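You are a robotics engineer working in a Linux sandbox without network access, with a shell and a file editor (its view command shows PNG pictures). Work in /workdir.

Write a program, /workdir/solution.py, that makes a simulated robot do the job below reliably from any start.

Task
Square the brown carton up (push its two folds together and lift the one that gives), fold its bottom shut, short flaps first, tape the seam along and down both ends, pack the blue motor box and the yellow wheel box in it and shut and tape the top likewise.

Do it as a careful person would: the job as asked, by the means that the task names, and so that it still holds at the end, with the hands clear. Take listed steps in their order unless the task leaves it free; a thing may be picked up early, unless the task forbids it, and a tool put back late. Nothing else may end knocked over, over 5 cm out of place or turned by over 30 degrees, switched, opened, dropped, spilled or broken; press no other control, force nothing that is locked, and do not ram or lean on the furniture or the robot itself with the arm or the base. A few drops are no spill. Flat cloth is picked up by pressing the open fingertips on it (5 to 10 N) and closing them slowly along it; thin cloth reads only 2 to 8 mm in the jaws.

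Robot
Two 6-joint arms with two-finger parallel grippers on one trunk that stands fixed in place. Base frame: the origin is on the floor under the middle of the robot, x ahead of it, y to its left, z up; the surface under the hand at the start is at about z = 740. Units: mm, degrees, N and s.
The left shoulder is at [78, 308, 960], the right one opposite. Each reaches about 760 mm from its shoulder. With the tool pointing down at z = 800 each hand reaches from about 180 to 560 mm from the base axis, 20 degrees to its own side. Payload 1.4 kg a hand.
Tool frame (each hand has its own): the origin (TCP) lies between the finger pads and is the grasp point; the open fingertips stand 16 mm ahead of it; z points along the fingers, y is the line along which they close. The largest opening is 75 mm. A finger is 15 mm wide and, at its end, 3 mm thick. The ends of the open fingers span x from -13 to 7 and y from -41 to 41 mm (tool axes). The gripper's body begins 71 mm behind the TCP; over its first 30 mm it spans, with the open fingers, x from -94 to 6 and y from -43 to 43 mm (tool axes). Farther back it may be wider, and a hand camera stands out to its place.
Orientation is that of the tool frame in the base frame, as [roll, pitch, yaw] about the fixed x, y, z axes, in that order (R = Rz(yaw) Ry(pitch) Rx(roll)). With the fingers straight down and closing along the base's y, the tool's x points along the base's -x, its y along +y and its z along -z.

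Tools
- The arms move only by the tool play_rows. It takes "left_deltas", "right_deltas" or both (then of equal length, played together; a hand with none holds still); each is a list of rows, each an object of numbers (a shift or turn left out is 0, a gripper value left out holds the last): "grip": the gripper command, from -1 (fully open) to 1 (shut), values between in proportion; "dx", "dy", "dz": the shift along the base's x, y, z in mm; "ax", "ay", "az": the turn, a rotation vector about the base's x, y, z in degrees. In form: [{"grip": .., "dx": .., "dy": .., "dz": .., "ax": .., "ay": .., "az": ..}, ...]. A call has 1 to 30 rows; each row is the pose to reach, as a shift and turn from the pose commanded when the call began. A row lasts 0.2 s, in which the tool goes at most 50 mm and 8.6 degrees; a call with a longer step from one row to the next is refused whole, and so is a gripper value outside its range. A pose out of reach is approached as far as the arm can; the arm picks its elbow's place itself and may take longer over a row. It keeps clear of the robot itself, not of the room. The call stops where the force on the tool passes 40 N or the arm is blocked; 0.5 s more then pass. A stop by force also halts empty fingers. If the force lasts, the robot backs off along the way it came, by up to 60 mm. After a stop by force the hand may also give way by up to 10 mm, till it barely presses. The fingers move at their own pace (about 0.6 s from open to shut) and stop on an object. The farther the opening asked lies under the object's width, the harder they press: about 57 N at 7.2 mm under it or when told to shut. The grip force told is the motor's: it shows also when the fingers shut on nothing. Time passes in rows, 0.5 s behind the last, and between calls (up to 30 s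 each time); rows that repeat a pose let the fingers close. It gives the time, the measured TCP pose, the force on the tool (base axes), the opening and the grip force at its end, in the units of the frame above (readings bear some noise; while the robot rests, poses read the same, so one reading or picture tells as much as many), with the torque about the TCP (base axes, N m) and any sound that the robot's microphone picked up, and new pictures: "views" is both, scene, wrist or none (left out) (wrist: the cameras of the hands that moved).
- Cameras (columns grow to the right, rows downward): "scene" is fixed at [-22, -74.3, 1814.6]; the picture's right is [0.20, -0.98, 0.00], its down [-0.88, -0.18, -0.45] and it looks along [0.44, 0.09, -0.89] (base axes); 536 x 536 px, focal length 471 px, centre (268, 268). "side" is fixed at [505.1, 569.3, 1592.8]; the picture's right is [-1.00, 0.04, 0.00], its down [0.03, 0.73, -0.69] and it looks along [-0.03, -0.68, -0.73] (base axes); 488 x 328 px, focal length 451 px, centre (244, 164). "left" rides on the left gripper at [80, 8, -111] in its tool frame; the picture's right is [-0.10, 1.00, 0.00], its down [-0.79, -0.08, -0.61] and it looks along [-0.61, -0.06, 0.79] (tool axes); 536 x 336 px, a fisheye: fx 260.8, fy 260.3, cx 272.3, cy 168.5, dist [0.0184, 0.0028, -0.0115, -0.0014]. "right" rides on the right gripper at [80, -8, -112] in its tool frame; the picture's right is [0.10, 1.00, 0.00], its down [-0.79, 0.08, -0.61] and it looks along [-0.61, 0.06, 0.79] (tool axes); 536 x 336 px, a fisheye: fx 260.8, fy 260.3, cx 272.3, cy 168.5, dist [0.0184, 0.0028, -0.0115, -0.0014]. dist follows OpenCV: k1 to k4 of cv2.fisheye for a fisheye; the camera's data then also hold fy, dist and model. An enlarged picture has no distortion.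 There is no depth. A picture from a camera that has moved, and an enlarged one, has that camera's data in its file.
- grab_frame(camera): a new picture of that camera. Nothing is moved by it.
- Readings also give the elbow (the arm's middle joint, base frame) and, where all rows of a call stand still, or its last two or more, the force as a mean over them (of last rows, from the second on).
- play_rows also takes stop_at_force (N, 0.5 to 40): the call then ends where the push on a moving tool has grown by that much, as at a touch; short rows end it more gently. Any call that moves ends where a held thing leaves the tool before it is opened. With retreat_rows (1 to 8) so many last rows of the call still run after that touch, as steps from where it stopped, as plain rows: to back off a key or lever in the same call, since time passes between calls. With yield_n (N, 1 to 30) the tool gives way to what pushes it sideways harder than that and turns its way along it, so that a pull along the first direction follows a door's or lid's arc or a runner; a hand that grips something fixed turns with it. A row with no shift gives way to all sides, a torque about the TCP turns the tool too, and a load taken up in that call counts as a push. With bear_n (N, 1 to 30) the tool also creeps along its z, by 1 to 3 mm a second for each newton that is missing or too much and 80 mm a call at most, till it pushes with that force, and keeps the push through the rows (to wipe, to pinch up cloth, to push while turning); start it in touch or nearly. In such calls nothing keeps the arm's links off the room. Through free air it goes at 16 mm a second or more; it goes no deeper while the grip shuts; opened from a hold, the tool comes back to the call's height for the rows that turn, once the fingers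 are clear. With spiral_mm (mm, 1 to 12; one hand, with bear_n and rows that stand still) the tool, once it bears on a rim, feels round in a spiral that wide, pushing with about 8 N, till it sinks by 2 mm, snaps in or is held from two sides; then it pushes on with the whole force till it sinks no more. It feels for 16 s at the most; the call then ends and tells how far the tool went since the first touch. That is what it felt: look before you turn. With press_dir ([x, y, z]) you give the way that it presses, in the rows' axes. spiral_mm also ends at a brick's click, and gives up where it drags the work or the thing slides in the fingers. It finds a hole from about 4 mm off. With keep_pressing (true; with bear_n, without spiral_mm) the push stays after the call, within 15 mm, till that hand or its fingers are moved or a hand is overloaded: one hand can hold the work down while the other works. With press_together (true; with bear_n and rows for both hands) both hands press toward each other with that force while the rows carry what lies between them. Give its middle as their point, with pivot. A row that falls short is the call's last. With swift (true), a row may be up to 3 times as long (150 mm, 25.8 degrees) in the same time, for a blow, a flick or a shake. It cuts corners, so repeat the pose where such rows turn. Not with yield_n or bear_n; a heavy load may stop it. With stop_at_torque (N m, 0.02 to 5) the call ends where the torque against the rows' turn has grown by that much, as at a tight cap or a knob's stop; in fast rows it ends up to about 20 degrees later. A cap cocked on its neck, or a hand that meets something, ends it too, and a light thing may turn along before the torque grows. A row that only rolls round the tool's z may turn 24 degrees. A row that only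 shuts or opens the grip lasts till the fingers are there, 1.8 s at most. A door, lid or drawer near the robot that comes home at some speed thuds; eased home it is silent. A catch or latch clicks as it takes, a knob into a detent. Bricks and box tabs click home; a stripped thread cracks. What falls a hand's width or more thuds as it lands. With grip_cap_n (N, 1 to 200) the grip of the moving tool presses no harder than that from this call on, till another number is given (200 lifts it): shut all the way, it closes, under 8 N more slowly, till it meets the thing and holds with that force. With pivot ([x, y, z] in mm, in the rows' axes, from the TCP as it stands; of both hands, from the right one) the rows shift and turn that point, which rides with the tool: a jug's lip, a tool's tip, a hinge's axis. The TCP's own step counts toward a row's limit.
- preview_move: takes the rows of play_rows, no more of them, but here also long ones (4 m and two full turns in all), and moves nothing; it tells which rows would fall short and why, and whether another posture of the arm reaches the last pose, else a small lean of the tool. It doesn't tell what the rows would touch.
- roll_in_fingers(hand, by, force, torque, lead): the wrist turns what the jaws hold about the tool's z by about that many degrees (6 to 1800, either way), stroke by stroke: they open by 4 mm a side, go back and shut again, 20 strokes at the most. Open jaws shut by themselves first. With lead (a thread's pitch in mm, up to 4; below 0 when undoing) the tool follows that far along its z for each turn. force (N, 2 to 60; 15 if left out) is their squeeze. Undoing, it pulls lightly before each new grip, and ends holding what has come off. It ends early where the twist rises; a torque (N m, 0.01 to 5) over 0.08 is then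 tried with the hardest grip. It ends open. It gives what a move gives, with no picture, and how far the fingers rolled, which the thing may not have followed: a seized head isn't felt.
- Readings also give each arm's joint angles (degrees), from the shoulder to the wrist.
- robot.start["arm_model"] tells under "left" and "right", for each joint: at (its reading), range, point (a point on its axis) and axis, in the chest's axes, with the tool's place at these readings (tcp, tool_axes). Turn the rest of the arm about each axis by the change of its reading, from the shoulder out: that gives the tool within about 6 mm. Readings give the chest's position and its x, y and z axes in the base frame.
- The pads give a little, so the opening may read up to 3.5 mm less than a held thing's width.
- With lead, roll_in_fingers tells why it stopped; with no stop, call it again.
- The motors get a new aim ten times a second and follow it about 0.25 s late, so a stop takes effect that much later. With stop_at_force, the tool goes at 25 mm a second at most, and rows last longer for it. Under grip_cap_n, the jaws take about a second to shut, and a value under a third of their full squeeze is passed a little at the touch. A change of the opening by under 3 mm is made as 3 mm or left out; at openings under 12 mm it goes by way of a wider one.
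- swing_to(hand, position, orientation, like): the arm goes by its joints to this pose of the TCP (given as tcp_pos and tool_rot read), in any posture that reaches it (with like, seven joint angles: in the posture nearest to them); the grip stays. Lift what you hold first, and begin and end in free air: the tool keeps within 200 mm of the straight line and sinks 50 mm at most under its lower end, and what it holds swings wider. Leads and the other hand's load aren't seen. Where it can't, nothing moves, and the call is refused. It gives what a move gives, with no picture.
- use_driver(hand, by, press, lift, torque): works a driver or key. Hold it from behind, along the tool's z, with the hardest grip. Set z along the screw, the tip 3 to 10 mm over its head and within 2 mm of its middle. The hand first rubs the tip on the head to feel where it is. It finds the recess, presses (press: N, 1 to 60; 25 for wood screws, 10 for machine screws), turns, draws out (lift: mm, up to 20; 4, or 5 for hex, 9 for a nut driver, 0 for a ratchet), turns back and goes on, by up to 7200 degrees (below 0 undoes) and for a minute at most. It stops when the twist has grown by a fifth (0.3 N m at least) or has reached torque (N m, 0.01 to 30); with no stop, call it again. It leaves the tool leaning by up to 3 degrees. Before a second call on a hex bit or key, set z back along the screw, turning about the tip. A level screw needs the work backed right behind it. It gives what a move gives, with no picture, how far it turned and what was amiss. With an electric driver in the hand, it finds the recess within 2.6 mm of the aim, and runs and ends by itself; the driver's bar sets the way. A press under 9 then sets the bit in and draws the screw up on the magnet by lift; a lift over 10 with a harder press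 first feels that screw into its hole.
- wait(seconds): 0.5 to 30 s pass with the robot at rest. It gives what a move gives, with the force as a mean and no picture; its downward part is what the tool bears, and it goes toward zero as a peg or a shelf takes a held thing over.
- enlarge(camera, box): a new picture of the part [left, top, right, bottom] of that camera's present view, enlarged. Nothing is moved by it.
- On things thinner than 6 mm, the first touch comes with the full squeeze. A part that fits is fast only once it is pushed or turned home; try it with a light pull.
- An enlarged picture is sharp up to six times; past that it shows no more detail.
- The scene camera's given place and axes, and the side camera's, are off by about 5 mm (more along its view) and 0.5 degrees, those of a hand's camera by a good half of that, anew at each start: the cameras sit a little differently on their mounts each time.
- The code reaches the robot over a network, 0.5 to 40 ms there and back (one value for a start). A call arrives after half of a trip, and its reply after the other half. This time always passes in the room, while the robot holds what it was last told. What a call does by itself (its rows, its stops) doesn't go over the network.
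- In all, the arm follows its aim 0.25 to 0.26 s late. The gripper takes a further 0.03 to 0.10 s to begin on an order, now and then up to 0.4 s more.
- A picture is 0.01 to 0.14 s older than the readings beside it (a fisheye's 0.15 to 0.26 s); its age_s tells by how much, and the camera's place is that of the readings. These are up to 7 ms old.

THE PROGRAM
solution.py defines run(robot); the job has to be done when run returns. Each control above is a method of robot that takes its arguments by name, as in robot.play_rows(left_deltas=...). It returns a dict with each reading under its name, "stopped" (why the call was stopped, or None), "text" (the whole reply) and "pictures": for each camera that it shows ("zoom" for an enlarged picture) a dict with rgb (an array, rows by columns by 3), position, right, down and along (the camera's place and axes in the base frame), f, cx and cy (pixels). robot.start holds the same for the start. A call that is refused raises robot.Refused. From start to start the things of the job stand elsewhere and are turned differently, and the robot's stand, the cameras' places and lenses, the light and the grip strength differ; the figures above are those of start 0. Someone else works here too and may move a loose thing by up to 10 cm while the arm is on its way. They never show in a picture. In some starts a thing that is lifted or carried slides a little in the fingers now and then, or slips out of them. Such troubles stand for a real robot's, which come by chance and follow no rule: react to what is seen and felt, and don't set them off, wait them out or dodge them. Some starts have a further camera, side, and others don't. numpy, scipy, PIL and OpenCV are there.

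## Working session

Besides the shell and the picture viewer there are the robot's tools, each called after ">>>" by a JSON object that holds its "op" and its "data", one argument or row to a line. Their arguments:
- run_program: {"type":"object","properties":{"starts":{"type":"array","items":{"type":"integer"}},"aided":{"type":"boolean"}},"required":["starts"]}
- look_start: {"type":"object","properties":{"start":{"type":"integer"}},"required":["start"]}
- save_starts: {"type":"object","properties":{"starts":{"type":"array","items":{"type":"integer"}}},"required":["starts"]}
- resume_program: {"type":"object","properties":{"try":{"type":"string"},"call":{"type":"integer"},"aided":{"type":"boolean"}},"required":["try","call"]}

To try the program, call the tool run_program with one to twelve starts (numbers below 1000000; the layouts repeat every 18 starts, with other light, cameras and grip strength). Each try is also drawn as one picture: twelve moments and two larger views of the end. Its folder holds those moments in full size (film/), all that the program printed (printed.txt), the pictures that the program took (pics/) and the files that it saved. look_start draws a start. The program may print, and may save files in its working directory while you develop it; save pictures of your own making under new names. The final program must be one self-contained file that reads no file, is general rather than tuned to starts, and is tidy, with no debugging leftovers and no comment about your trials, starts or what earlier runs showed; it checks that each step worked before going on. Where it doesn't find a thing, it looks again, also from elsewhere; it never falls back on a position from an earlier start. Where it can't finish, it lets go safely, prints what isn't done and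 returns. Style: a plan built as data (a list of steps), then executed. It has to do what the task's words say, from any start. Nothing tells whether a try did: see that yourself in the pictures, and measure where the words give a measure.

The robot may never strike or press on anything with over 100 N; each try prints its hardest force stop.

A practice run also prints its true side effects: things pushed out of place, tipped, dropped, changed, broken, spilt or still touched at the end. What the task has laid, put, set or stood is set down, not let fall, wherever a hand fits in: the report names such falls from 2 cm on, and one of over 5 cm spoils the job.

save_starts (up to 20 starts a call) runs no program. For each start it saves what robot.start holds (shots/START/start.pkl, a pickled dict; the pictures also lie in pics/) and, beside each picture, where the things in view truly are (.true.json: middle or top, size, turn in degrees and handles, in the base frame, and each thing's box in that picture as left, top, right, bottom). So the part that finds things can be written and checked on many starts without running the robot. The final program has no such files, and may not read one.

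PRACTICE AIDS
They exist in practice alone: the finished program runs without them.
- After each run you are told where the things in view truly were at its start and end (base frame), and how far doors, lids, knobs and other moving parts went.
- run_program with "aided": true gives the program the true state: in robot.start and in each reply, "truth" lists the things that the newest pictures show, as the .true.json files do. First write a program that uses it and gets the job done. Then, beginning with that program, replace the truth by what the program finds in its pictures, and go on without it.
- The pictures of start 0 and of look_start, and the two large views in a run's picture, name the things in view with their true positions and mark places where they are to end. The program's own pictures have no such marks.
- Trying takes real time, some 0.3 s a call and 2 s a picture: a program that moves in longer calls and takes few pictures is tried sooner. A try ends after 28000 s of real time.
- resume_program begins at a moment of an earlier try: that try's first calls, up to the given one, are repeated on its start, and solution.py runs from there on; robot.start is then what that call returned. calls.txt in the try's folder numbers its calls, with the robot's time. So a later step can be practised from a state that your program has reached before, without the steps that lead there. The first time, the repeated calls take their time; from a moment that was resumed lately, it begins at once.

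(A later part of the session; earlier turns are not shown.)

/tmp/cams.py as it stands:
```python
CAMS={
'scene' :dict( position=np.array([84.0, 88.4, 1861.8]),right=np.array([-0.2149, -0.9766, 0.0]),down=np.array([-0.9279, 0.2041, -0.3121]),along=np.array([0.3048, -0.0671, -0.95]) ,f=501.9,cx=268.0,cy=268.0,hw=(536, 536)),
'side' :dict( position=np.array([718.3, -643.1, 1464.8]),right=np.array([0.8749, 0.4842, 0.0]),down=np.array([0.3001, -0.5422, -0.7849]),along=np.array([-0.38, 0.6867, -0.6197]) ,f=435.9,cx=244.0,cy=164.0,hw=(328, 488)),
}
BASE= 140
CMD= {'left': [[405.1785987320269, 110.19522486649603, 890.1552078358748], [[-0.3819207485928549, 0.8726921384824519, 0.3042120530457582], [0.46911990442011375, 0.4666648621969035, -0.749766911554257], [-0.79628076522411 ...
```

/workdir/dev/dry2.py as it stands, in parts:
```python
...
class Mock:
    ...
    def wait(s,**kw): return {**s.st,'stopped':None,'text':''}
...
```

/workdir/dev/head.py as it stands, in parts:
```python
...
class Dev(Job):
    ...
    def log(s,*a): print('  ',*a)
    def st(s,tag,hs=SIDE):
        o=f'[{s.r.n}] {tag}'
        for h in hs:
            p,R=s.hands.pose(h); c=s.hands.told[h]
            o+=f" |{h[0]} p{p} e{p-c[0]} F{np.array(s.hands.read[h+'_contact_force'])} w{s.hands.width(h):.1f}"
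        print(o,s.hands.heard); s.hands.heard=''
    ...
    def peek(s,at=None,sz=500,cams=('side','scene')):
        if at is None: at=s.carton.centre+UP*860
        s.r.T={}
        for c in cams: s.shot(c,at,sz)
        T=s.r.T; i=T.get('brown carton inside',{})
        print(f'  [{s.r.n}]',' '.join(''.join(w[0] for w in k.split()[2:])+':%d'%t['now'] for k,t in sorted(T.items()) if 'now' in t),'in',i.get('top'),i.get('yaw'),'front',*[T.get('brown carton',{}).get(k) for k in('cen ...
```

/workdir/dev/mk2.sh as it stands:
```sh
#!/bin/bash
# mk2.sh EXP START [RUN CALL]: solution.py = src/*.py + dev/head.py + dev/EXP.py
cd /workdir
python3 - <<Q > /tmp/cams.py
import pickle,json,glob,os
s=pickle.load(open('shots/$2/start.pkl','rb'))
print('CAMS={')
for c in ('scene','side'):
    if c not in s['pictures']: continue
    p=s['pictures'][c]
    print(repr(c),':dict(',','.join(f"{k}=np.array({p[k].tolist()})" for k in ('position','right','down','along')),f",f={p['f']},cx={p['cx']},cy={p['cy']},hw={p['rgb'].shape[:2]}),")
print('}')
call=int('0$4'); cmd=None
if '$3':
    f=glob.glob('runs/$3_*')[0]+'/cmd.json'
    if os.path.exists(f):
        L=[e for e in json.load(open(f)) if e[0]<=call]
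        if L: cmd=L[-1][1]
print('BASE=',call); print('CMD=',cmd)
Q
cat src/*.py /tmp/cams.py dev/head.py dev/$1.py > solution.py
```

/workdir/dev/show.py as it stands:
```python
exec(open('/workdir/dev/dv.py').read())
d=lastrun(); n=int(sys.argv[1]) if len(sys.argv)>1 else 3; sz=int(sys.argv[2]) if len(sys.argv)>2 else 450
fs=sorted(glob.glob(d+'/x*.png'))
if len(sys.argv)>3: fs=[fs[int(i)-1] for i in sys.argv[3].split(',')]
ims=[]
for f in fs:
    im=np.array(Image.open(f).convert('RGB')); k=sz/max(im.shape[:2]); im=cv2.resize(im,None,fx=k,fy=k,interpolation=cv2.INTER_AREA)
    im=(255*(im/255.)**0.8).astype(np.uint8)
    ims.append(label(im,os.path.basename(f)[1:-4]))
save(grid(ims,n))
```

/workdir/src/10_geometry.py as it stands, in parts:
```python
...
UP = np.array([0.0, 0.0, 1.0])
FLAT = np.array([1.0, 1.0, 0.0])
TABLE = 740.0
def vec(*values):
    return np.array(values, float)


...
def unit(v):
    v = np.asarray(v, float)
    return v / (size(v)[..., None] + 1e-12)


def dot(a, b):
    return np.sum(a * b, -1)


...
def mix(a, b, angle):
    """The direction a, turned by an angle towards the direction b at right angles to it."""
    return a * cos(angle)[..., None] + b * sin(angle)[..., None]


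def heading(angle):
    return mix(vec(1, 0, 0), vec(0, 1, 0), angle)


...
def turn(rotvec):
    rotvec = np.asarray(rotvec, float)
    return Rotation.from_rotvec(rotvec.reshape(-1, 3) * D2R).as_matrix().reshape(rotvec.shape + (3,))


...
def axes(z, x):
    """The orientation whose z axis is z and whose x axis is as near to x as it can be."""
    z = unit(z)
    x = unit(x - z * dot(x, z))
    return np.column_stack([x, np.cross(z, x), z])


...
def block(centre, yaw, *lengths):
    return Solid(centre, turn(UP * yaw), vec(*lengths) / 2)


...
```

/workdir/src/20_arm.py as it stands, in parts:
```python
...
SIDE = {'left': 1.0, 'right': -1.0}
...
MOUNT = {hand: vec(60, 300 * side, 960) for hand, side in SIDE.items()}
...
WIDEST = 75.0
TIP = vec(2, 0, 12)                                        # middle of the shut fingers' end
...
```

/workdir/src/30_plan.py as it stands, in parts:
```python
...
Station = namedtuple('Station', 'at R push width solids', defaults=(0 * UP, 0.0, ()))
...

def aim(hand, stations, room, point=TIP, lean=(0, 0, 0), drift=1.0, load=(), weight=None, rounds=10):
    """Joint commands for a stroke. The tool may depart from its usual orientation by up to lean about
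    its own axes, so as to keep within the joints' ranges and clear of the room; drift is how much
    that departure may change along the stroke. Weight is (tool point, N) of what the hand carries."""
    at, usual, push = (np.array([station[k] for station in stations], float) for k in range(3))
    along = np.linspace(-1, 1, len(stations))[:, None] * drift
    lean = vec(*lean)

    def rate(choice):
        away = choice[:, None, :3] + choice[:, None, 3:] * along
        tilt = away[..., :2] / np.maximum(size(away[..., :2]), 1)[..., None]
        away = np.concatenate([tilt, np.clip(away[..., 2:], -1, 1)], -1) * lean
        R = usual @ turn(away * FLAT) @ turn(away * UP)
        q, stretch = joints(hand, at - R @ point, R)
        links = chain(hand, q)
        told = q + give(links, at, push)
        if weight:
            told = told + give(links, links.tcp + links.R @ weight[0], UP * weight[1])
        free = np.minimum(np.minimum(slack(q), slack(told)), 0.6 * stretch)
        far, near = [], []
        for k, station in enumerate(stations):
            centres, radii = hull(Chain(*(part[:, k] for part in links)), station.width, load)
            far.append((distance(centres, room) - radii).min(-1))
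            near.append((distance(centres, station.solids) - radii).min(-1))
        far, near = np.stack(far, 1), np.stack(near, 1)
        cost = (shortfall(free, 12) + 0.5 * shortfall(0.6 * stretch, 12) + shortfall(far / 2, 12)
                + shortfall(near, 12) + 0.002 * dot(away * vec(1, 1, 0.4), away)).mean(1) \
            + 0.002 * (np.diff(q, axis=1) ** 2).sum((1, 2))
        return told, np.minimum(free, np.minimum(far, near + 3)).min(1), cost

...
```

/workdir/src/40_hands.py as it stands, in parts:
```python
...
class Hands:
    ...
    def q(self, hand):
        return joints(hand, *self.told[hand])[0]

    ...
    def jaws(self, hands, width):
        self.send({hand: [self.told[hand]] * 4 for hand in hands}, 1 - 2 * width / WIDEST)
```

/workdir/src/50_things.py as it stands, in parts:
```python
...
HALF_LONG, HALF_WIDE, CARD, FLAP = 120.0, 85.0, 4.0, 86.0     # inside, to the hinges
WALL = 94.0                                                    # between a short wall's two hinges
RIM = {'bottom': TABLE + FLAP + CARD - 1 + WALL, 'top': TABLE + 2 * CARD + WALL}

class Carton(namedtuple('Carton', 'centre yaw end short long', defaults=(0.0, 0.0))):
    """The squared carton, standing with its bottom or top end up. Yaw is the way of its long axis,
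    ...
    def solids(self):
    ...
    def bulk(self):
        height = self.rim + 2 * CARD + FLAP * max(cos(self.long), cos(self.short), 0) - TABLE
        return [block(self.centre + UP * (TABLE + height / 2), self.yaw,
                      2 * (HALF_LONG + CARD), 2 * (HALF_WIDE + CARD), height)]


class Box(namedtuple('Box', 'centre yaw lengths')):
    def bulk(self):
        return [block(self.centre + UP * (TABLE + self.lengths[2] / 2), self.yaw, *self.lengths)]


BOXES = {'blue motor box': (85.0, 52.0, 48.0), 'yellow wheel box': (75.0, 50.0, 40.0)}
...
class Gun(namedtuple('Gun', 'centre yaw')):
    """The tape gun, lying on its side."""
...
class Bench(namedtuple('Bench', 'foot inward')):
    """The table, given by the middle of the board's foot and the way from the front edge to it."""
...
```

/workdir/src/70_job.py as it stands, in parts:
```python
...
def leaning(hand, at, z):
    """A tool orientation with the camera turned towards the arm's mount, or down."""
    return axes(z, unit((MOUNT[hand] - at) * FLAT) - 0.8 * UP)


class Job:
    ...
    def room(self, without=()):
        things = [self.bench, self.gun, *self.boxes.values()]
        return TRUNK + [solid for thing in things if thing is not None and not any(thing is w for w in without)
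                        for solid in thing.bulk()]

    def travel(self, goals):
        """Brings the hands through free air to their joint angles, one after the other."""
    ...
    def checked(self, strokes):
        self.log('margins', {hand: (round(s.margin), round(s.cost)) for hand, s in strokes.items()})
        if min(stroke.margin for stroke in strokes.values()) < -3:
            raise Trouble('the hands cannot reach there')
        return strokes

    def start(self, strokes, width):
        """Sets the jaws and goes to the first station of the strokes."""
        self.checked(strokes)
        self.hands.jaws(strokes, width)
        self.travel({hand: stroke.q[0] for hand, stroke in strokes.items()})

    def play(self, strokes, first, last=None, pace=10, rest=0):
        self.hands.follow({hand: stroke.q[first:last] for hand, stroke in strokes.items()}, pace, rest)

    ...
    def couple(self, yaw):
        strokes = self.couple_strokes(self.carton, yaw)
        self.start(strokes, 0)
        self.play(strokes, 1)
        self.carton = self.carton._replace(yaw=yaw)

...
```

>>> {"op": "resume_program", "data": {
  "try": "043_start9",
  "call": 140,
  "aided": true
}}

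```text
start 9: the program ran to its end; ended at 320 s after 34 calls; force stops 0; side effects: none; picture: runs/044_start9/film.png
truly, at the start (base frame, mm): blue motor box middle [545.0, 365.0, 764.0], turned -132.0 degrees; brown carton inside top [385.0, 85.0, 828.0], turned -90.0 degrees; yellow wheel box middle [311.0, 380.0, 760.0], turned 75.0 degrees; red tape gun middle [454.0, -346.0, 769.0], turned 10.0 degrees; brown carton right bottom flap middle [340.0, -120.0, 745.0], turned to -0.0 degrees (shut 90.0, open 0.0); brown carton right wall middle [430.0, -120.0, 745.0], turned to 2.0 degrees (shut 90.0, open 0.0); brown carton back bottom flap middle [336.0, -85.0, 752.0], turned to 0.0 degrees (shut 90.0, open 0.0); brown carton back wall middle [430.0, -85.0, 752.0], turned to 178.0 degrees (shut 90.0, open 0.0); brown carton right top flap middle [520.0, -120.0, 745.0], turned to -0.0 degrees (shut 90.0, open 0.0); brown carton back top flap middle [524.0, -85.0, 752.0], turned to 0.0 degrees (shut 90.0, open 0.0)
truly, at the end (base frame, mm): brown carton middle [475.0, 13.0, 792.0], turned -88.0 degrees; blue motor box middle [545.0, 365.0, 764.0], turned -132.0 degrees; brown carton inside top [389.0, 10.0, 748.0], turned -88.0 degrees; yellow wheel box middle [311.0, 380.0, 760.0], turned 75.0 degrees; brown carton right top flap middle [392.0, -112.0, 882.0], turned to 0.4 degrees (shut 90.0, open 0.0); brown carton left top flap middle [385.0, 130.0, 882.0], turned to 1.0 degrees (shut 90.0, open 0.0); brown carton left wall middle [385.0, 131.0, 792.0], turned to 89.3 degrees (shut 90.0, open 0.0); brown carton right wall middle [392.0, -112.0, 792.0], turned to 89.3 degrees (shut 90.0, open 0.0); brown carton left bottom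 flap middle [387.0, 88.0, 746.0], turned to 89.9 degrees (shut 90.0, open 0.0); brown carton right bottom flap middle [390.0, -69.0, 746.0], turned to 89.9 degrees (shut 90.0, open 0.0); brown carton front top flap middle [476.0, 13.0, 886.0], turned to -0.9 degrees (shut 90.0, open 0.0); brown carton back top flap middle [303.0, 6.0, 886.0], turned to 1.2 degrees (shut 90.0, open 0.0); brown carton front bottom flap middle [432.0, 12.0, 742.0], turned to 90.2 degrees (shut 90.0, open 0.0); red tape gun middle [480.0, -388.0, 769.0], turned 88.0 degrees; brown carton back wall middle [302.0, 6.0, 792.0], turned to 90.7 degrees (shut 90.0, open 0.0); brown carton back bottom flap middle [345.0, 7.0, 742.0], turned to 90.1 degrees (shut 90.0, open 0.0)
truly, parts that move: brown carton right bottom flap turns from 90 (shut) to 0 (open) degrees: -0 at the start, -0 to 90 on the way, 89.9 at the end; brown carton right wall turns from 90 (shut) to 0 (open) degrees: 2 at the start, 2 to 89.3 on the way, 89.3 at the end; brown carton back bottom flap turns from 90 (shut) to 0 (open) degrees: 0 at the start, 0 to 90.3 on the way, 90.1 at the end; brown carton back wall turns from 90 (shut) to 0 (open) degrees: 178 at the start, 90.7 to 178 on the way, 90.7 at the end; brown carton right top flap turns from 90 (shut) to 0 (open) degrees: -0 at the start, -0 to 0.4 on the way, 0.4 at the end; brown carton back top flap turns from 90 (shut) to 0 (open) degrees: 0 at the start, 0 to 2.5 on the way, 1.2 at the end; brown carton left bottom flap turns from 90 (shut) to 0 (open) degrees: 90 at the start, 89.9 to 90 on the way, 89.9 at the end; brown carton front bottom flap turns from 90 (shut) to 0 (open) degrees: 90.3 at the start, 90.2 to 90.3 on the way, 90.2 at the end
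ute 39
   margins {'left': (11, 7), 'right': (8, 18)}
   route 38
[150] coupled |l p[482.  193.9 930.9] e[-0.4 -0.8 -2. ] F[ 0.9 -1.9 -2.9] w0.0 |r p[ 372.5 -168.1  936.6] e[-0.2 -0.8  2. ] F[-3.2  1.6 -0.8] w0.0 
  [152] bbf:90 btf:1 bw:90 fbf:90 ftf:0 lbf:90 ltf:1 lw:89 rbf:90 rtf:0 rw:89 in [436.0, 12.0, 921.0] -88.0 front [350.0, 9.0, 876.0] 90 ('b', [545.0, 365.0, 764.0], -132.0) ('y', [311.0, 380.0, 760.0], 75.0)
   margins {'left': (11, 5), 'right': (11, 6)}
   route 55
[156] pinched |l p[415.  151.1 838.1] e[-0.3  2.5 -2.7] F[-3.4  3.5  1.4] w0.0 |r p[ 416.8 -123.8  839.1] e[ 1.1 -3.7 -2.8] F[ 2.9 -7.5 -1.3] w0.0 
  [158] bbf:90 btf:1 bw:90 fbf:90 ftf:0 lbf:90 ltf:1 lw:89 rbf:90 rtf:0 rw:89 in [437.0, 13.0, 921.0] -88.0 front [350.0, 9.0, 877.0] 90 ('b', [545.0, 365.0, 764.0], -132.0) ('y', [311.0, 380.0, 760.0], 75.0)
[159] up |l p[414.6 150.7 874.3] e[-0.7  2.1 -6.5] F[ 0.   4.8 -1.9] w0.0 |r p[ 416.9 -124.4  878.8] e[ 1.3 -4.2 -3. ] F[-0.2 -4.8 -1.4] w0.0 
  [161] bbf:90 btf:1 bw:90 fbf:90 ftf:0 lbf:89 ltf:1 lw:89 rbf:89 rtf:0 rw:89 in [467.0, 15.0, 944.0] -88.0 front [370.0, 12.0, 935.0] 112 ('b', [545.0, 365.0, 764.0], -132.0) ('y', [311.0, 380.0, 760.0], 75.0)
[162] up |l p[415.  151.3 898.8] e[-0.4  2.7 -6.1] F[ 1.7  5.  -2.7] w0.0 |r p[ 416.6 -124.2  900.2] e[ 1.1 -4.  -5.6] F[ 0.8 -4.1 -2.1] w0.0 
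  [163] bbf:90 btf:1 bw:90 fbf:90 ftf:0 lbf:89 ltf:1 lw:89 rbf:89 rtf:0 rw:89 in None None front [488.0, 15.0, 894.0] 124 ('b', [545.0, 365.0, 764.0], -132.0) ('y', [311.0, 380.0, 760.0], 75.0)
  [165] bbf:90 btf:1 bw:90 fbf:90 ftf:0 lbf:89 ltf:1 lw:89 rbf:89 rtf:0 rw:89 in None None front [488.0, 15.0, 894.0] 124 ('b', [545.0, 365.0, 764.0], -132.0) ('y', [311.0, 380.0, 760.0], 75.0)
  [168] bbf:90 btf:1 bw:90 fbf:90 ftf:0 lbf:89 ltf:1 lw:89 rbf:89 rtf:0 rw:89 in [442.0, 12.0, 808.0] -88.0 front [488.0, 15.0, 894.0] 124 ('b', [545.0, 365.0, 764.0], -132.0) ('y', [311.0, 380.0, 760.0], 75.0)
[169] down |l p[414.8 150.9 840.8] e[-0.5  2.3  0.9] F[-3.   2.2  2.9] w0.0 |r p[ 417.2 -124.3  841.4] e[ 1.8 -4.1  0.6] F[-3.9 -2.   2.3] w0.0 
  [171] bbf:90 btf:1 bw:90 fbf:90 ftf:0 lbf:89 ltf:1 lw:89 rbf:89 rtf:0 rw:89 in [389.0, 10.0, 749.0] -88.0 front [475.0, 13.0, 794.0] 90 ('b', [545.0, 365.0, 764.0], -132.0) ('y', [311.0, 380.0, 760.0], 75.0)
  [174] bbf:90 btf:1 bw:90 fbf:90 ftf:0 lbf:89 ltf:1 lw:89 rbf:89 rtf:0 rw:89 in [389.0, 10.0, 748.0] -88.0 front [475.0, 13.0, 792.0] 90 ('b', [545.0, 365.0, 764.0], -132.0) ('y', [311.0, 380.0, 760.0], 75.0)
```

```bash
cd /workdir; python3 dev/show.py 5 360
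```

```text
(no output)
```

View /workdir/v/a.png

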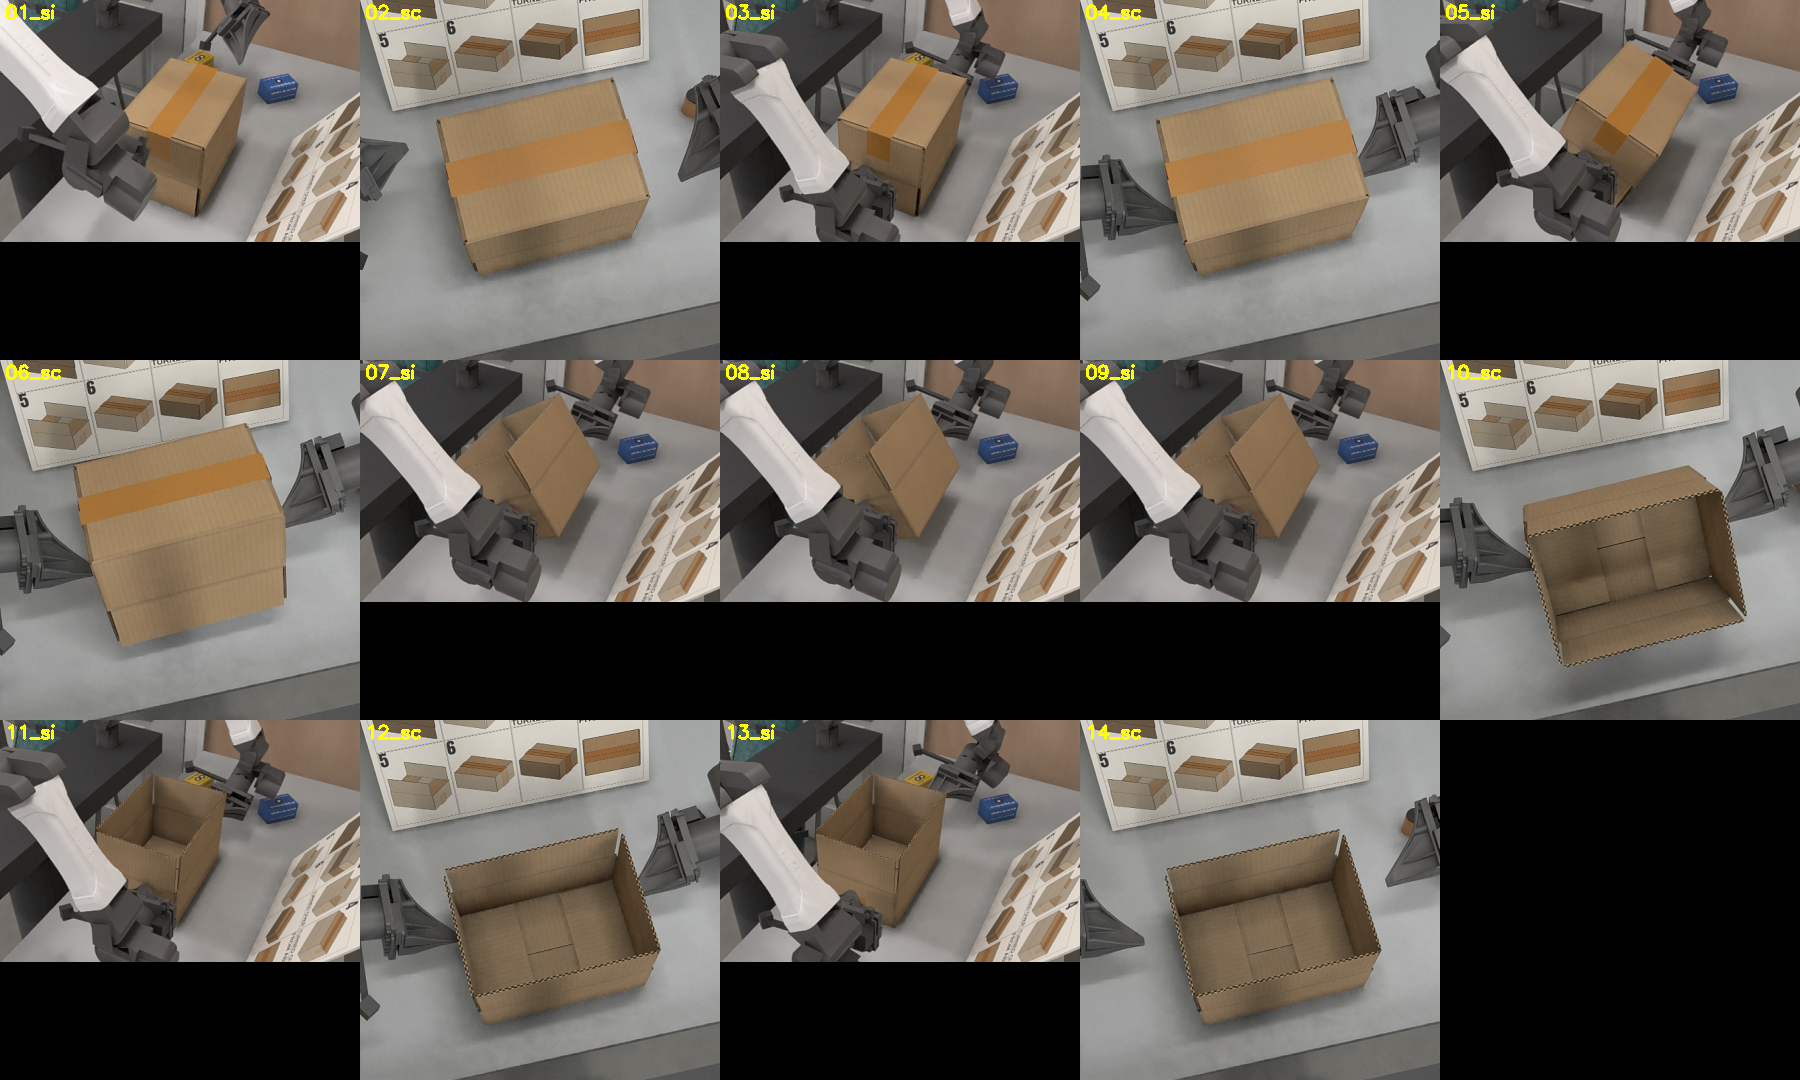

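```bash
cd /workdir
sed -i "s/'top': TABLE + 2 \* CARD + WALL/'top': TABLE + CARD + 1 + WALL/" src/50_things.py
cat >> src/70_job.py <<'E'
    # ---- folding

    def short_strokes(self, carton, limit):
        """The edge of one pad folds each short flap in, and on past level so that it stays there."""
        #       angle, distance from the hinge, gap, force, tilt of the tool
        folding = [(0, 125, 25, 0, 25), (0, 68, 14, 0, 25), (0, 68, 0, 0, 25), (15, 68, 0, 2.5, 25),
                   (30, 68, 0, 2.5, 25), (45, 66, 0, 2.5, 25), (60, 62, 0, 2.5, 25), (75, 58, 0, 3, 25),
                   (90, 52, 0, 3, 25), (107, 48, 0, 4, 20), (125, 48, 0, 5, 10), (145, 48, 0, 6, 5)]
        folding = [f for f in folding if f[0] <= limit]
        leaving = [(107, 48, 0, 0, 20), (70, 55, 0, 0, 25), (25, 115, 0, 0, 25)]
        strokes = {}
        for hand, side in SIDE.items():
            hinge, inward = carton.hinge('short', side)
            stations = []
            for k, (angle, reach, gap, force, tilt) in enumerate(folding + leaving):
                normal = mix(UP, inward, angle + 90)
                at = hinge + reach * mix(UP, inward, angle) - (CARD + gap) * normal - 18 * carton.across
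                pitch = np.interp(at[2] - carton.rim, (0, 70), (0, 15))
                R = axes(mix(mix(-UP, inward, tilt), carton.across, pitch), -carton.across)
                shape = carton._replace(short=angle if k < len(folding) else max(angle, 85))
                stations.append(Station(at, R, force * normal, 40, shape.solids()))
            strokes[hand] = aim(hand, stations, self.room(), vec(0, 20 * side, 16), lean=(14, 25, 25))
        return strokes, len(folding)

    def long_strokes(self, carton):
        """Shut finger tips fold the long flaps in from both sides."""
        folding = [(0, 70, 55, 0), (0, 60, 20, 0), (0, 60, 0, 0), (15, 60, 0, 3), (30, 60, 0, 3), (45, 60, 0, 3),
                   (60, 60, 0, 3), (75, 60, 0, 3), (92, 55, 0, 5)]
        leaving = [(60, 60, 0, 0), (35, 80, 0, 0), (10, 100, 30, 0)]
        between = block(carton.centre + UP * (carton.rim + 330), carton.yaw, 500, 10, 500)
        strokes = {}
        for hand, side in SIDE.items():
            hinge, inward = carton.hinge('long', side)
            stations = []
            for k, (angle, reach, gap, force) in enumerate(folding + leaving):
                normal = mix(UP, inward, angle + 90)
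                at = hinge + reach * mix(UP, inward, angle) - (CARD + 3 + gap) * normal
                outward = unit((at - MOUNT[hand]) * FLAT)
                shape = carton._replace(short=90, long=angle if k < len(folding) else max(angle, 53))
                stations.append(Station(at, leaning(hand, at, inward + 0.5 * outward - UP), force * normal, 0,
                                        shape.solids() + [between]))
            strokes[hand] = aim(hand, stations, self.room(), lean=(35, 35, 110))
        return strokes, len(folding)


E
cat > dev/f2.py <<'E'
def run(robot):
    j=Dev(robot); H=j.hands
    j.bench=Bench(vec(683,0,0),vec(1,0,0)); j.carton=Carton(vec(389,10,0),92,'top'); j.gun=Gun(vec(480,-388,0),88)
    j.boxes={'blue motor box':Box(vec(545,365,0),-132,BOXES['blue motor box']),'yellow wheel box':Box(vec(311,380,0),75,BOXES['yellow wheel box'])}
    s,n=j.short_strokes(j.carton,107); j.start(s,40); j.play(s,1,n,pace=8); j.peek(); H.wait(10); j.play(s,n,pace=15); j.peek()
    j.carton=j.carton._replace(short=72)
    j.couple(159); j.peek()
    s,n=j.long_strokes(j.carton); j.start(s,0); j.play(s,1,4,pace=8); j.peek(); j.play(s,4,6,pace=8); j.st('45'); j.peek(); j.play(s,6,n,pace=8); j.st('92'); j.peek()
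E
bash dev/mk2.sh f2 9 044 174; python3 dev/dry2.py
```

```text
   margins {'left': (12, 3), 'right': (14, 2)}
   route 49
   margins {'left': (5, 23), 'right': (5, 26)}
   route 37
   margins {'left': (13, 3), 'right': (12, 4)}
   route 52
dry ok 2 s
```

>>> {"op": "resume_program", "data": {
  "try": "044_start9",
  "call": 174,
  "aided": true
}}

```text
start 9: the program crashed; ended at 383 s after 28 calls; force stops 1, the hardest at 52 N; side effects: carton back top is still touched; carton front top is still touched; picture: runs/045_start9/film.png
truly, at the start (base frame, mm): blue motor box middle [545.0, 365.0, 764.0], turned -132.0 degrees; brown carton inside top [385.0, 85.0, 828.0], turned -90.0 degrees; yellow wheel box middle [311.0, 380.0, 760.0], turned 75.0 degrees; red tape gun middle [454.0, -346.0, 769.0], turned 10.0 degrees; brown carton right bottom flap middle [340.0, -120.0, 745.0], turned to -0.0 degrees (shut 90.0, open 0.0); brown carton right wall middle [430.0, -120.0, 745.0], turned to 2.0 degrees (shut 90.0, open 0.0); brown carton back bottom flap middle [336.0, -85.0, 752.0], turned to 0.0 degrees (shut 90.0, open 0.0); brown carton back wall middle [430.0, -85.0, 752.0], turned to 178.0 degrees (shut 90.0, open 0.0); brown carton right top flap middle [520.0, -120.0, 745.0], turned to -0.0 degrees (shut 90.0, open 0.0); brown carton back top flap middle [524.0, -85.0, 752.0], turned to 0.0 degrees (shut 90.0, open 0.0)
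truly, at the end (base frame, mm): brown carton middle [461.0, 85.0, 792.0], turned -38.0 degrees; blue motor box middle [545.0, 365.0, 764.0], turned -132.0 degrees; brown carton inside top [408.0, 16.0, 748.0], turned -38.0 degrees; yellow wheel box middle [311.0, 380.0, 760.0], turned 75.0 degrees; brown carton front top flap middle [458.0, 82.0, 886.0], turned to 4.9 degrees (shut 90.0, open 0.0); brown carton back top flap middle [357.0, -50.0, 886.0], turned to 4.8 degrees (shut 90.0, open 0.0); brown carton back wall middle [355.0, -53.0, 792.0], turned to 90.1 degrees (shut 90.0, open 0.0); brown carton right top flap middle [474.0, -35.0, 860.0], turned to 61.8 degrees (shut 90.0, open 0.0); brown carton left top flap middle [342.0, 67.0, 859.0], turned to 62.8 degrees (shut 90.0, open 0.0); brown carton back bottom flap middle [381.0, -19.0, 742.0], turned to 90.0 degrees (shut 90.0, open 0.0); brown carton front bottom flap middle [434.0, 50.0, 742.0], turned to 90.1 degrees (shut 90.0, open 0.0); brown carton left wall middle [311.0, 90.0, 792.0], turned to 89.9 degrees (shut 90.0, open 0.0); brown carton right wall middle [504.0, -59.0, 792.0], turned to 89.9 degrees (shut 90.0, open 0.0); brown carton right bottom flap middle [470.0, -32.0, 745.0], turned to 89.8 degrees (shut 90.0, open 0.0); leaflet middle [729.0, 0.0, 873.0], turned -90.0 degrees; red tape gun middle [480.0, -388.0, 769.0], turned 88.0 degrees
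truly, parts that move: brown carton right bottom flap turns from 90 (shut) to 0 (open) degrees: -0 at the start, -0 to 90 on the way, 89.8 at the end; brown carton right wall turns from 90 (shut) to 0 (open) degrees: 2 at the start, 2 to 89.9 on the way, 89.9 at the end; brown carton back bottom flap turns from 90 (shut) to 0 (open) degrees: 0 at the start, 0 to 90.3 on the way, 90 at the end; brown carton back wall turns from 90 (shut) to 0 (open) degrees: 178 at the start, 90.1 to 178 on the way, 90.1 at the end; brown carton right top flap turns from 90 (shut) to 0 (open) degrees: -0 at the start, -0 to 103.9 on the way, 61.8 at the end; brown carton back top flap turns from 90 (shut) to 0 (open) degrees: 0 at the start, 0 to 4.8 on the way, 4.8 at the end; brown carton left bottom flap turns from 90 (shut) to 0 (open) degrees: 90 at the start, 89.8 to 90 on the way, 89.8 at the end; brown carton front bottom flap turns from 90 (shut) to 0 (open) degrees: 90.2 at the start, 90.1 to 90.2 on the way, 90.1 at the end
0 lbf:89 ltf:62 lw:89 rbf:89 rtf:61 rw:89 in [389.0, 10.0, 748.0] -88.0 front [475.0, 13.0, 792.0] 90 ('b', [545.0, 365.0, 764.0], -132.0) ('y', [311.0, 380.0, 760.0], 75.0)
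   margins {'left': (5, 23), 'right': (5, 26)}
   route 37
  [192] bbf:90 btf:1 bw:90 fbf:90 ftf:0 lbf:89 ltf:62 lw:89 rbf:89 rtf:61 rw:89 in [385.0, 9.0, 748.0] -21.0 front [417.0, 90.0, 792.0] 90 ('b', [545.0, 365.0, 764.0], -132.0) ('y', [311.0, 380.0, 760.0], 75.0)
   margins {'left': (13, 3), 'right': (12, 4)}
   route 52
  [198] bbf:90 btf:3 bw:90 fbf:90 ftf:3 lbf:89 ltf:62 lw:89 rbf:89 rtf:61 rw:89 in [387.0, 12.0, 748.0] -22.0 front [420.0, 92.0, 792.0] 90 ('b', [545.0, 365.0, 764.0], -132.0) ('y', [311.0, 380.0, 760.0], 75.0)
[199] 45 |l p[443.   81.3 888.7] e[38.5 20.  -8.7] F[11.  13.5  6.5] w0.0 |r p[337.  -70.5 867. ] e[-30.7 -27.8 -29.8] F[-11.5 -15.6   1.2] w0.0 
  [201] bbf:90 btf:4 bw:90 fbf:90 ftf:5 lbf:89 ltf:62 lw:89 rbf:89 rtf:61 rw:89 in [394.0, 8.0, 748.0] -33.0 front [441.0, 81.0, 792.0] 90 ('b', [545.0, 365.0, 764.0], -132.0) ('y', [311.0, 380.0, 760.0], 75.0)
Traceback (most recent call last):
  File "solution.py", line 641, in run
    s,n=j.long_strokes(j.carton); j.start(s,0); j.play(s,1,4,pace=8); j.peek(); j.play(s,4,6,pace=8); j.st('45'); j.peek(); j.play(s,6,n,pace=8); j.st('92'); j.peek()
                                                                                                                            ~~~~~~^^^^^^^^^^^^^^
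  File "solution.py", line 491, in play
    self.hands.follow({hand: stroke.q[first:last] for hand, stroke in strokes.items()}, pace, rest)
    ~~~~~~~~~~~~~~~~~^^^^^^^^^^^^^^^^^^^^^^^^^^^^^^^^^^^^^^^^^^^^^^^^^^^^^^^^^^^^^^^^^^^^^^^^^^^^^^
  File "solution.py", line 337, in follow
    self.send({hand: poses[1:] + poses[-1:] * rest for hand, poses in rows.items()})
    ~~~~~~~~~^^^^^^^^^^^^^^^^^^^^^^^^^^^^^^^^^^^^^^^^^^^^^^^^^^^^^^^^^^^^^^^^^^^^^^^
  File "solution.py", line 610, in wrapped
    try: send(*a,**k)
         ~~~~^^^^^^^^
  File "solution.py", line 322, in send
    raise Trouble(reply['stopped'] or 'a pose was out of reach')
<run_path>.Trouble: stopped in row 6 (right hand): the force on the tool passed its limit at 52 N (the readings are from after the stop); the commanded pose is now the measured one
```

```bash
cd /workdir; python3 dev/show.py 4 360
```

```text
(no output)
```

View /workdir/v/a.png

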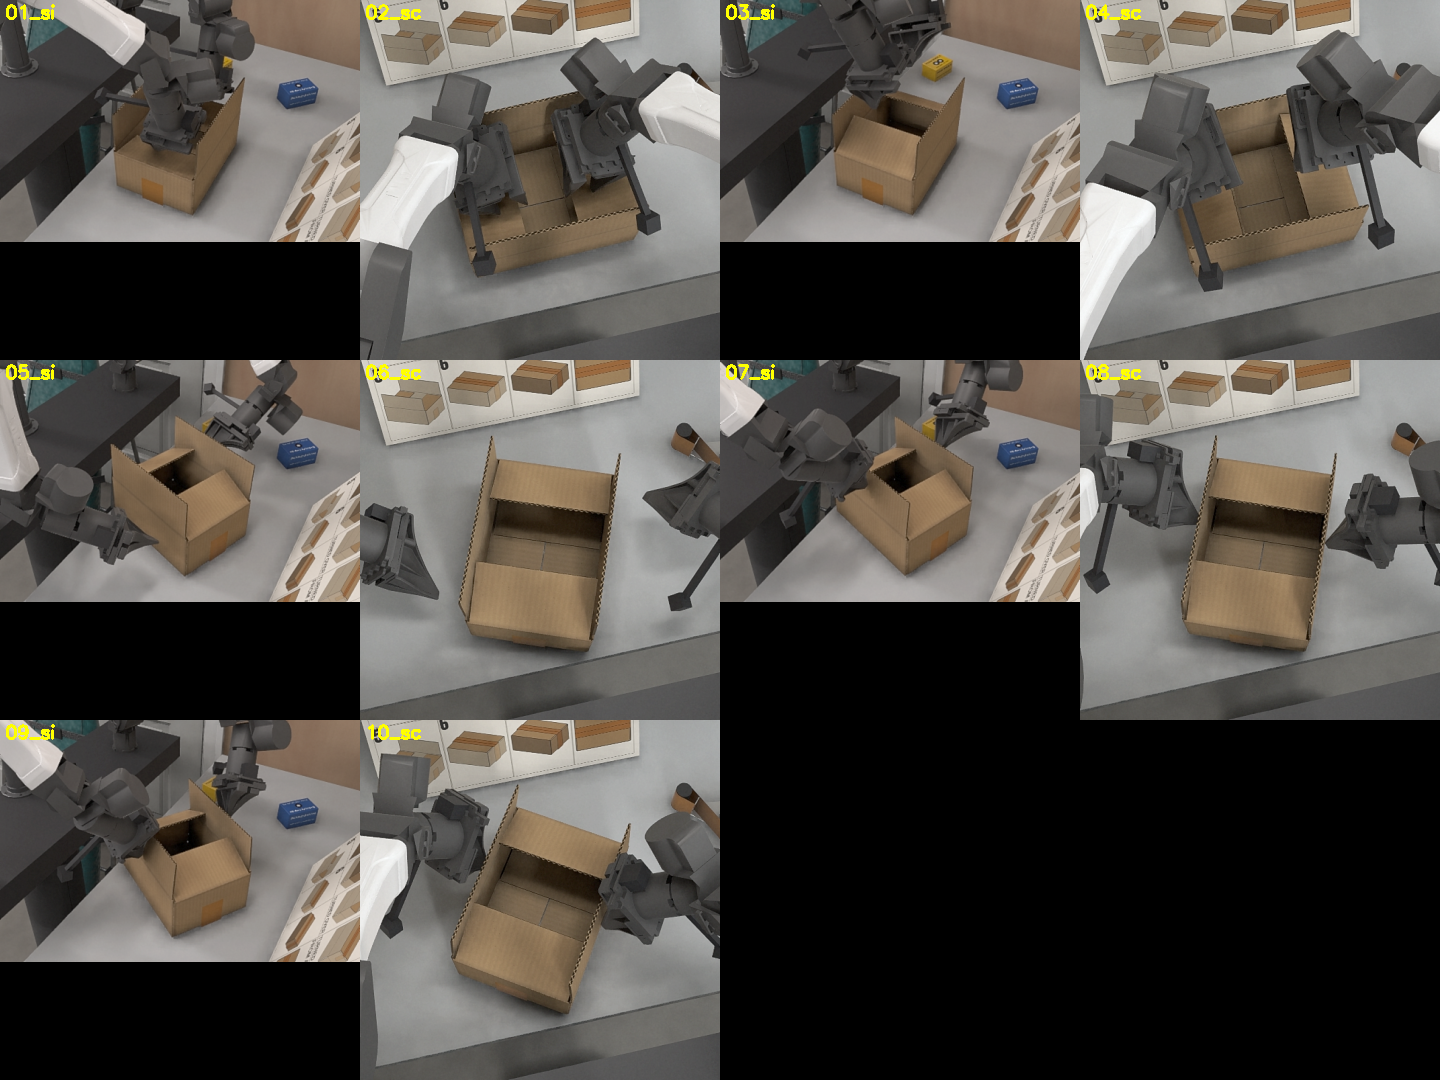

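```bash
cd /workdir
python3 - <<'E'
import re
s=open('src/30_plan.py').read()
s=s.replace("def aim(hand, stations, room, point=TIP, lean=(0, 0, 0), drift=1.0, load=(), weight=None, rounds=10):","def aim(hand, stations, room, point=TIP, lean=(0, 0, 0), drift=1.0, loath=0.002, load=(), weight=None, rounds=10):")
s=s.replace("0.002 * dot(away * vec(1, 1, 0.4), away)","loath * dot(away * vec(1, 1, 0.4), away)")
open('src/30_plan.py','w').write(s)
s=open('src/70_job.py').read()
s=s.replace('''    def short_strokes(self, carton, limit):''','''    def short_strokes(self, carton):''')
s=s.replace('''        folding = [f for f in folding if f[0] <= limit]
''','')
s=s.replace('''(125, 48, 0, 5, 10), (145, 48, 0, 6, 5)]''','''(125, 48, 0, 5, 10), (140, 48, 0, 6, 5)]''')
s=s.replace('''            for k, (angle, reach, gap, force, tilt) in enumerate(folding + leaving):
''','''            for k, (angle, reach, gap, force, tilt) in enumerate(folding + leaving):
                if carton.end == 'top' and hand == 'left' and angle > 115:
                    angle, force, tilt = 115, 5, 15
''')
s+='''    # ---- boxes

    def grasp_strokes(self, box, hand, flip, pitch, offset, room):
        """The open jaws come down over the box's width, pitched about their own line."""
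        R = turn(UP * (box.yaw + flip)) @ axes(-UP, vec(1, 0, 0)) @ turn(vec(0, pitch, 0))
        at = box.centre + UP * (TABLE + box.lengths[2] - 8) + heading(box.yaw + flip) * offset
        stations = [Station(at - R[:, 2] * back + UP * rise, R, width=WIDEST, solids=box.bulk())
                    for back, rise in ((50, 40), (35, 0), (0, 0), (0, 15), (0, 90))]
        return aim(hand, stations, room, 0 * UP, lean=(25, 0, 25), drift=0, loath=0.06, rounds=5)

    @staticmethod
    def box_load(box, pitch, offset):
        R = axes(-UP, vec(1, 0, 0)) @ turn(vec(0, pitch, 0))
        return np.array([(*(vec(s - offset, 0, 8 - box.lengths[2] / 2) @ R), 32) for s in (-20, 20)])

    def pack_stroke(self, carton, box, hand, flip, pitch, offset, first):
        """Sets a box down beside the carton's middle line; the first one is then pushed to the wall."""
        R = turn(UP * (carton.yaw + flip)) @ axes(-UP, vec(1, 0, 0)) @ turn(vec(0, pitch, 0))
        at = carton.centre + 14 * carton.along + heading(carton.yaw + flip) * offset \\
            + UP * (TABLE + 2 * CARD + box.lengths[2] - 8)
        width = box.lengths[1]
        moves = [(12 if first else -14, rise, width + 10) for rise in (205, 100, 10, -2)]
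        if first:
            moves += [(12, 34, width + 10), (-26, 34, 0), (-26, 8, 0), (28, 8, 0), (15, 40, 0)]
        moves += [(0 if first else -14, 200, moves[-1][2])]
        return aim(hand, [Station(at + carton.across * side + UP * rise, R, width=opening, solids=carton.solids())
                          for side, rise, opening in moves], self.room([box]), 0 * UP)

    def pack_plan(self, carton, box, first):
        plans = []
        for hand in SIDE:
            for pitch in (0, -8, 8, -16, 16, -24):
                for offset in (0, -14, 14):
                    pack = min((self.pack_stroke(carton, box, hand, flip, pitch, offset, first) for flip in (0, 180)),
                               key=lambda stroke: stroke.cost)
                    plans.append((pack.cost + 0.02 * offset ** 2, hand, pitch, offset, pack))
        plans.sort(key=lambda plan: plan[0])
        best = None
        for cost, hand, pitch, offset, pack in plans:
            if best and cost > best[0] or pack.margin < -3:
                continue
            for flip in (0, 180):
                grasp = self.grasp_strokes(box, hand, flip, pitch, offset, self.room([box]) + carton.bulk())
                if best is None or cost + grasp.cost < best[0]:
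                    best = cost + grasp.cost, hand, grasp, pack, self.box_load(box, pitch, offset), pitch, offset
        return best

    def pack(self, name, first):
        box = self.boxes[name]
        cost, hand, grasp, pack, load, pitch, offset = self.pack_plan(self.carton, box, first)
        self.log(name, hand, pitch, offset)
        self.start({hand: grasp}, WIDEST)
        self.play({hand: grasp}, 1, 3)
        self.hands.jaws([hand], 0)
        self.st('gripped', [hand])
        del self.boxes[name]
        self.load[hand] = load
        self.play({hand: grasp}, 3, rest=2)
        self.st('lifted', [hand])
        self.checked({hand: pack})
        self.travel({hand: pack.q[0]})
        self.play({hand: pack}, 1, 4)
        self.st('down', [hand])
        self.peek()
        self.hands.jaws([hand], box.lengths[1] + 10)
        self.load[hand] = ()
        if first:
            self.play({hand: pack}, 4, 5)
            self.hands.jaws([hand], 0)
        self.play({hand: pack}, 4 + first)

    def hold_stroke(self, carton):
        """The left hand keeps its short flap down, pressing near the hinge."""
        hinge, inward = carton.hinge('short', 1)
        at = hinge + 24 * inward + 30 * carton.across + UP * (CARD + 3)
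        solids = carton._replace(short=90).solids() + carton._replace(short=90, long=45).solids()[7:]
        return aim('left', [Station(at + UP * rise - inward * back, leaning('left', at, inward - UP), -force * UP, 0, solids)
                            for rise, back, force in ((70, 40), (25, 0), (0, 0)) for force in [7 * (rise == 0)]]
                   if 0 else [Station(at + UP * rise - inward * back, leaning('left', at, inward - UP), -force * UP, 0, solids)
                              for rise, back, force in ((70, 40, 0), (25, 0, 0), (-2, 0, 7))],
                   self.room(), lean=(25, 25, 60))


'''
s=s.replace('''        return aim('left', [Station(at + UP * rise - inward * back, leaning('left', at, inward - UP), -force * UP, 0, solids)
                            for rise, back, force in ((70, 40), (25, 0), (0, 0)) for force in [7 * (rise == 0)]]
                   if 0 else [Station''','''        return aim('left', [Station''')
open('src/70_job.py','w').write(s)
E
cat > dev/f3.py <<'E'
def run(robot):
    j=Dev(robot); H=j.hands
    j.bench=Bench(vec(683,0,0),vec(1,0,0)); j.carton=Carton(vec(389,10,0),92,'top'); j.gun=Gun(vec(480,-388,0),88)
    j.boxes={'blue motor box':Box(vec(545,365,0),-132,BOXES['blue motor box']),'yellow wheel box':Box(vec(311,380,0),75,BOXES['yellow wheel box'])}
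    j.pack('blue motor box',True); j.peek(); j.pack('yellow wheel box',False); j.peek()
    s,n=j.short_strokes(j.carton); j.start(s,40); j.play(s,1,n,pace=8); j.peek(); H.wait(10); j.play(s,n,pace=15); j.peek()
    j.carton=j.carton._replace(short=72)
    j.couple(159); j.peek()
E
bash dev/mk2.sh f3 9 044 174; python3 dev/dry2.py
```

```text
   blue motor box left -16 14
   margins {'left': (12, 2)}
   route 56
   margins {'left': (1, 169)}
   route 40
   yellow wheel box left -16 14
   margins {'left': (13, 3)}
   route 55
   margins {'left': (1, 100)}
   route 39
   margins {'left': (12, 3), 'right': (4, 13)}
   route 42
   margins {'left': (5, 23), 'right': (5, 26)}
   route 41
dry ok 3 s
```

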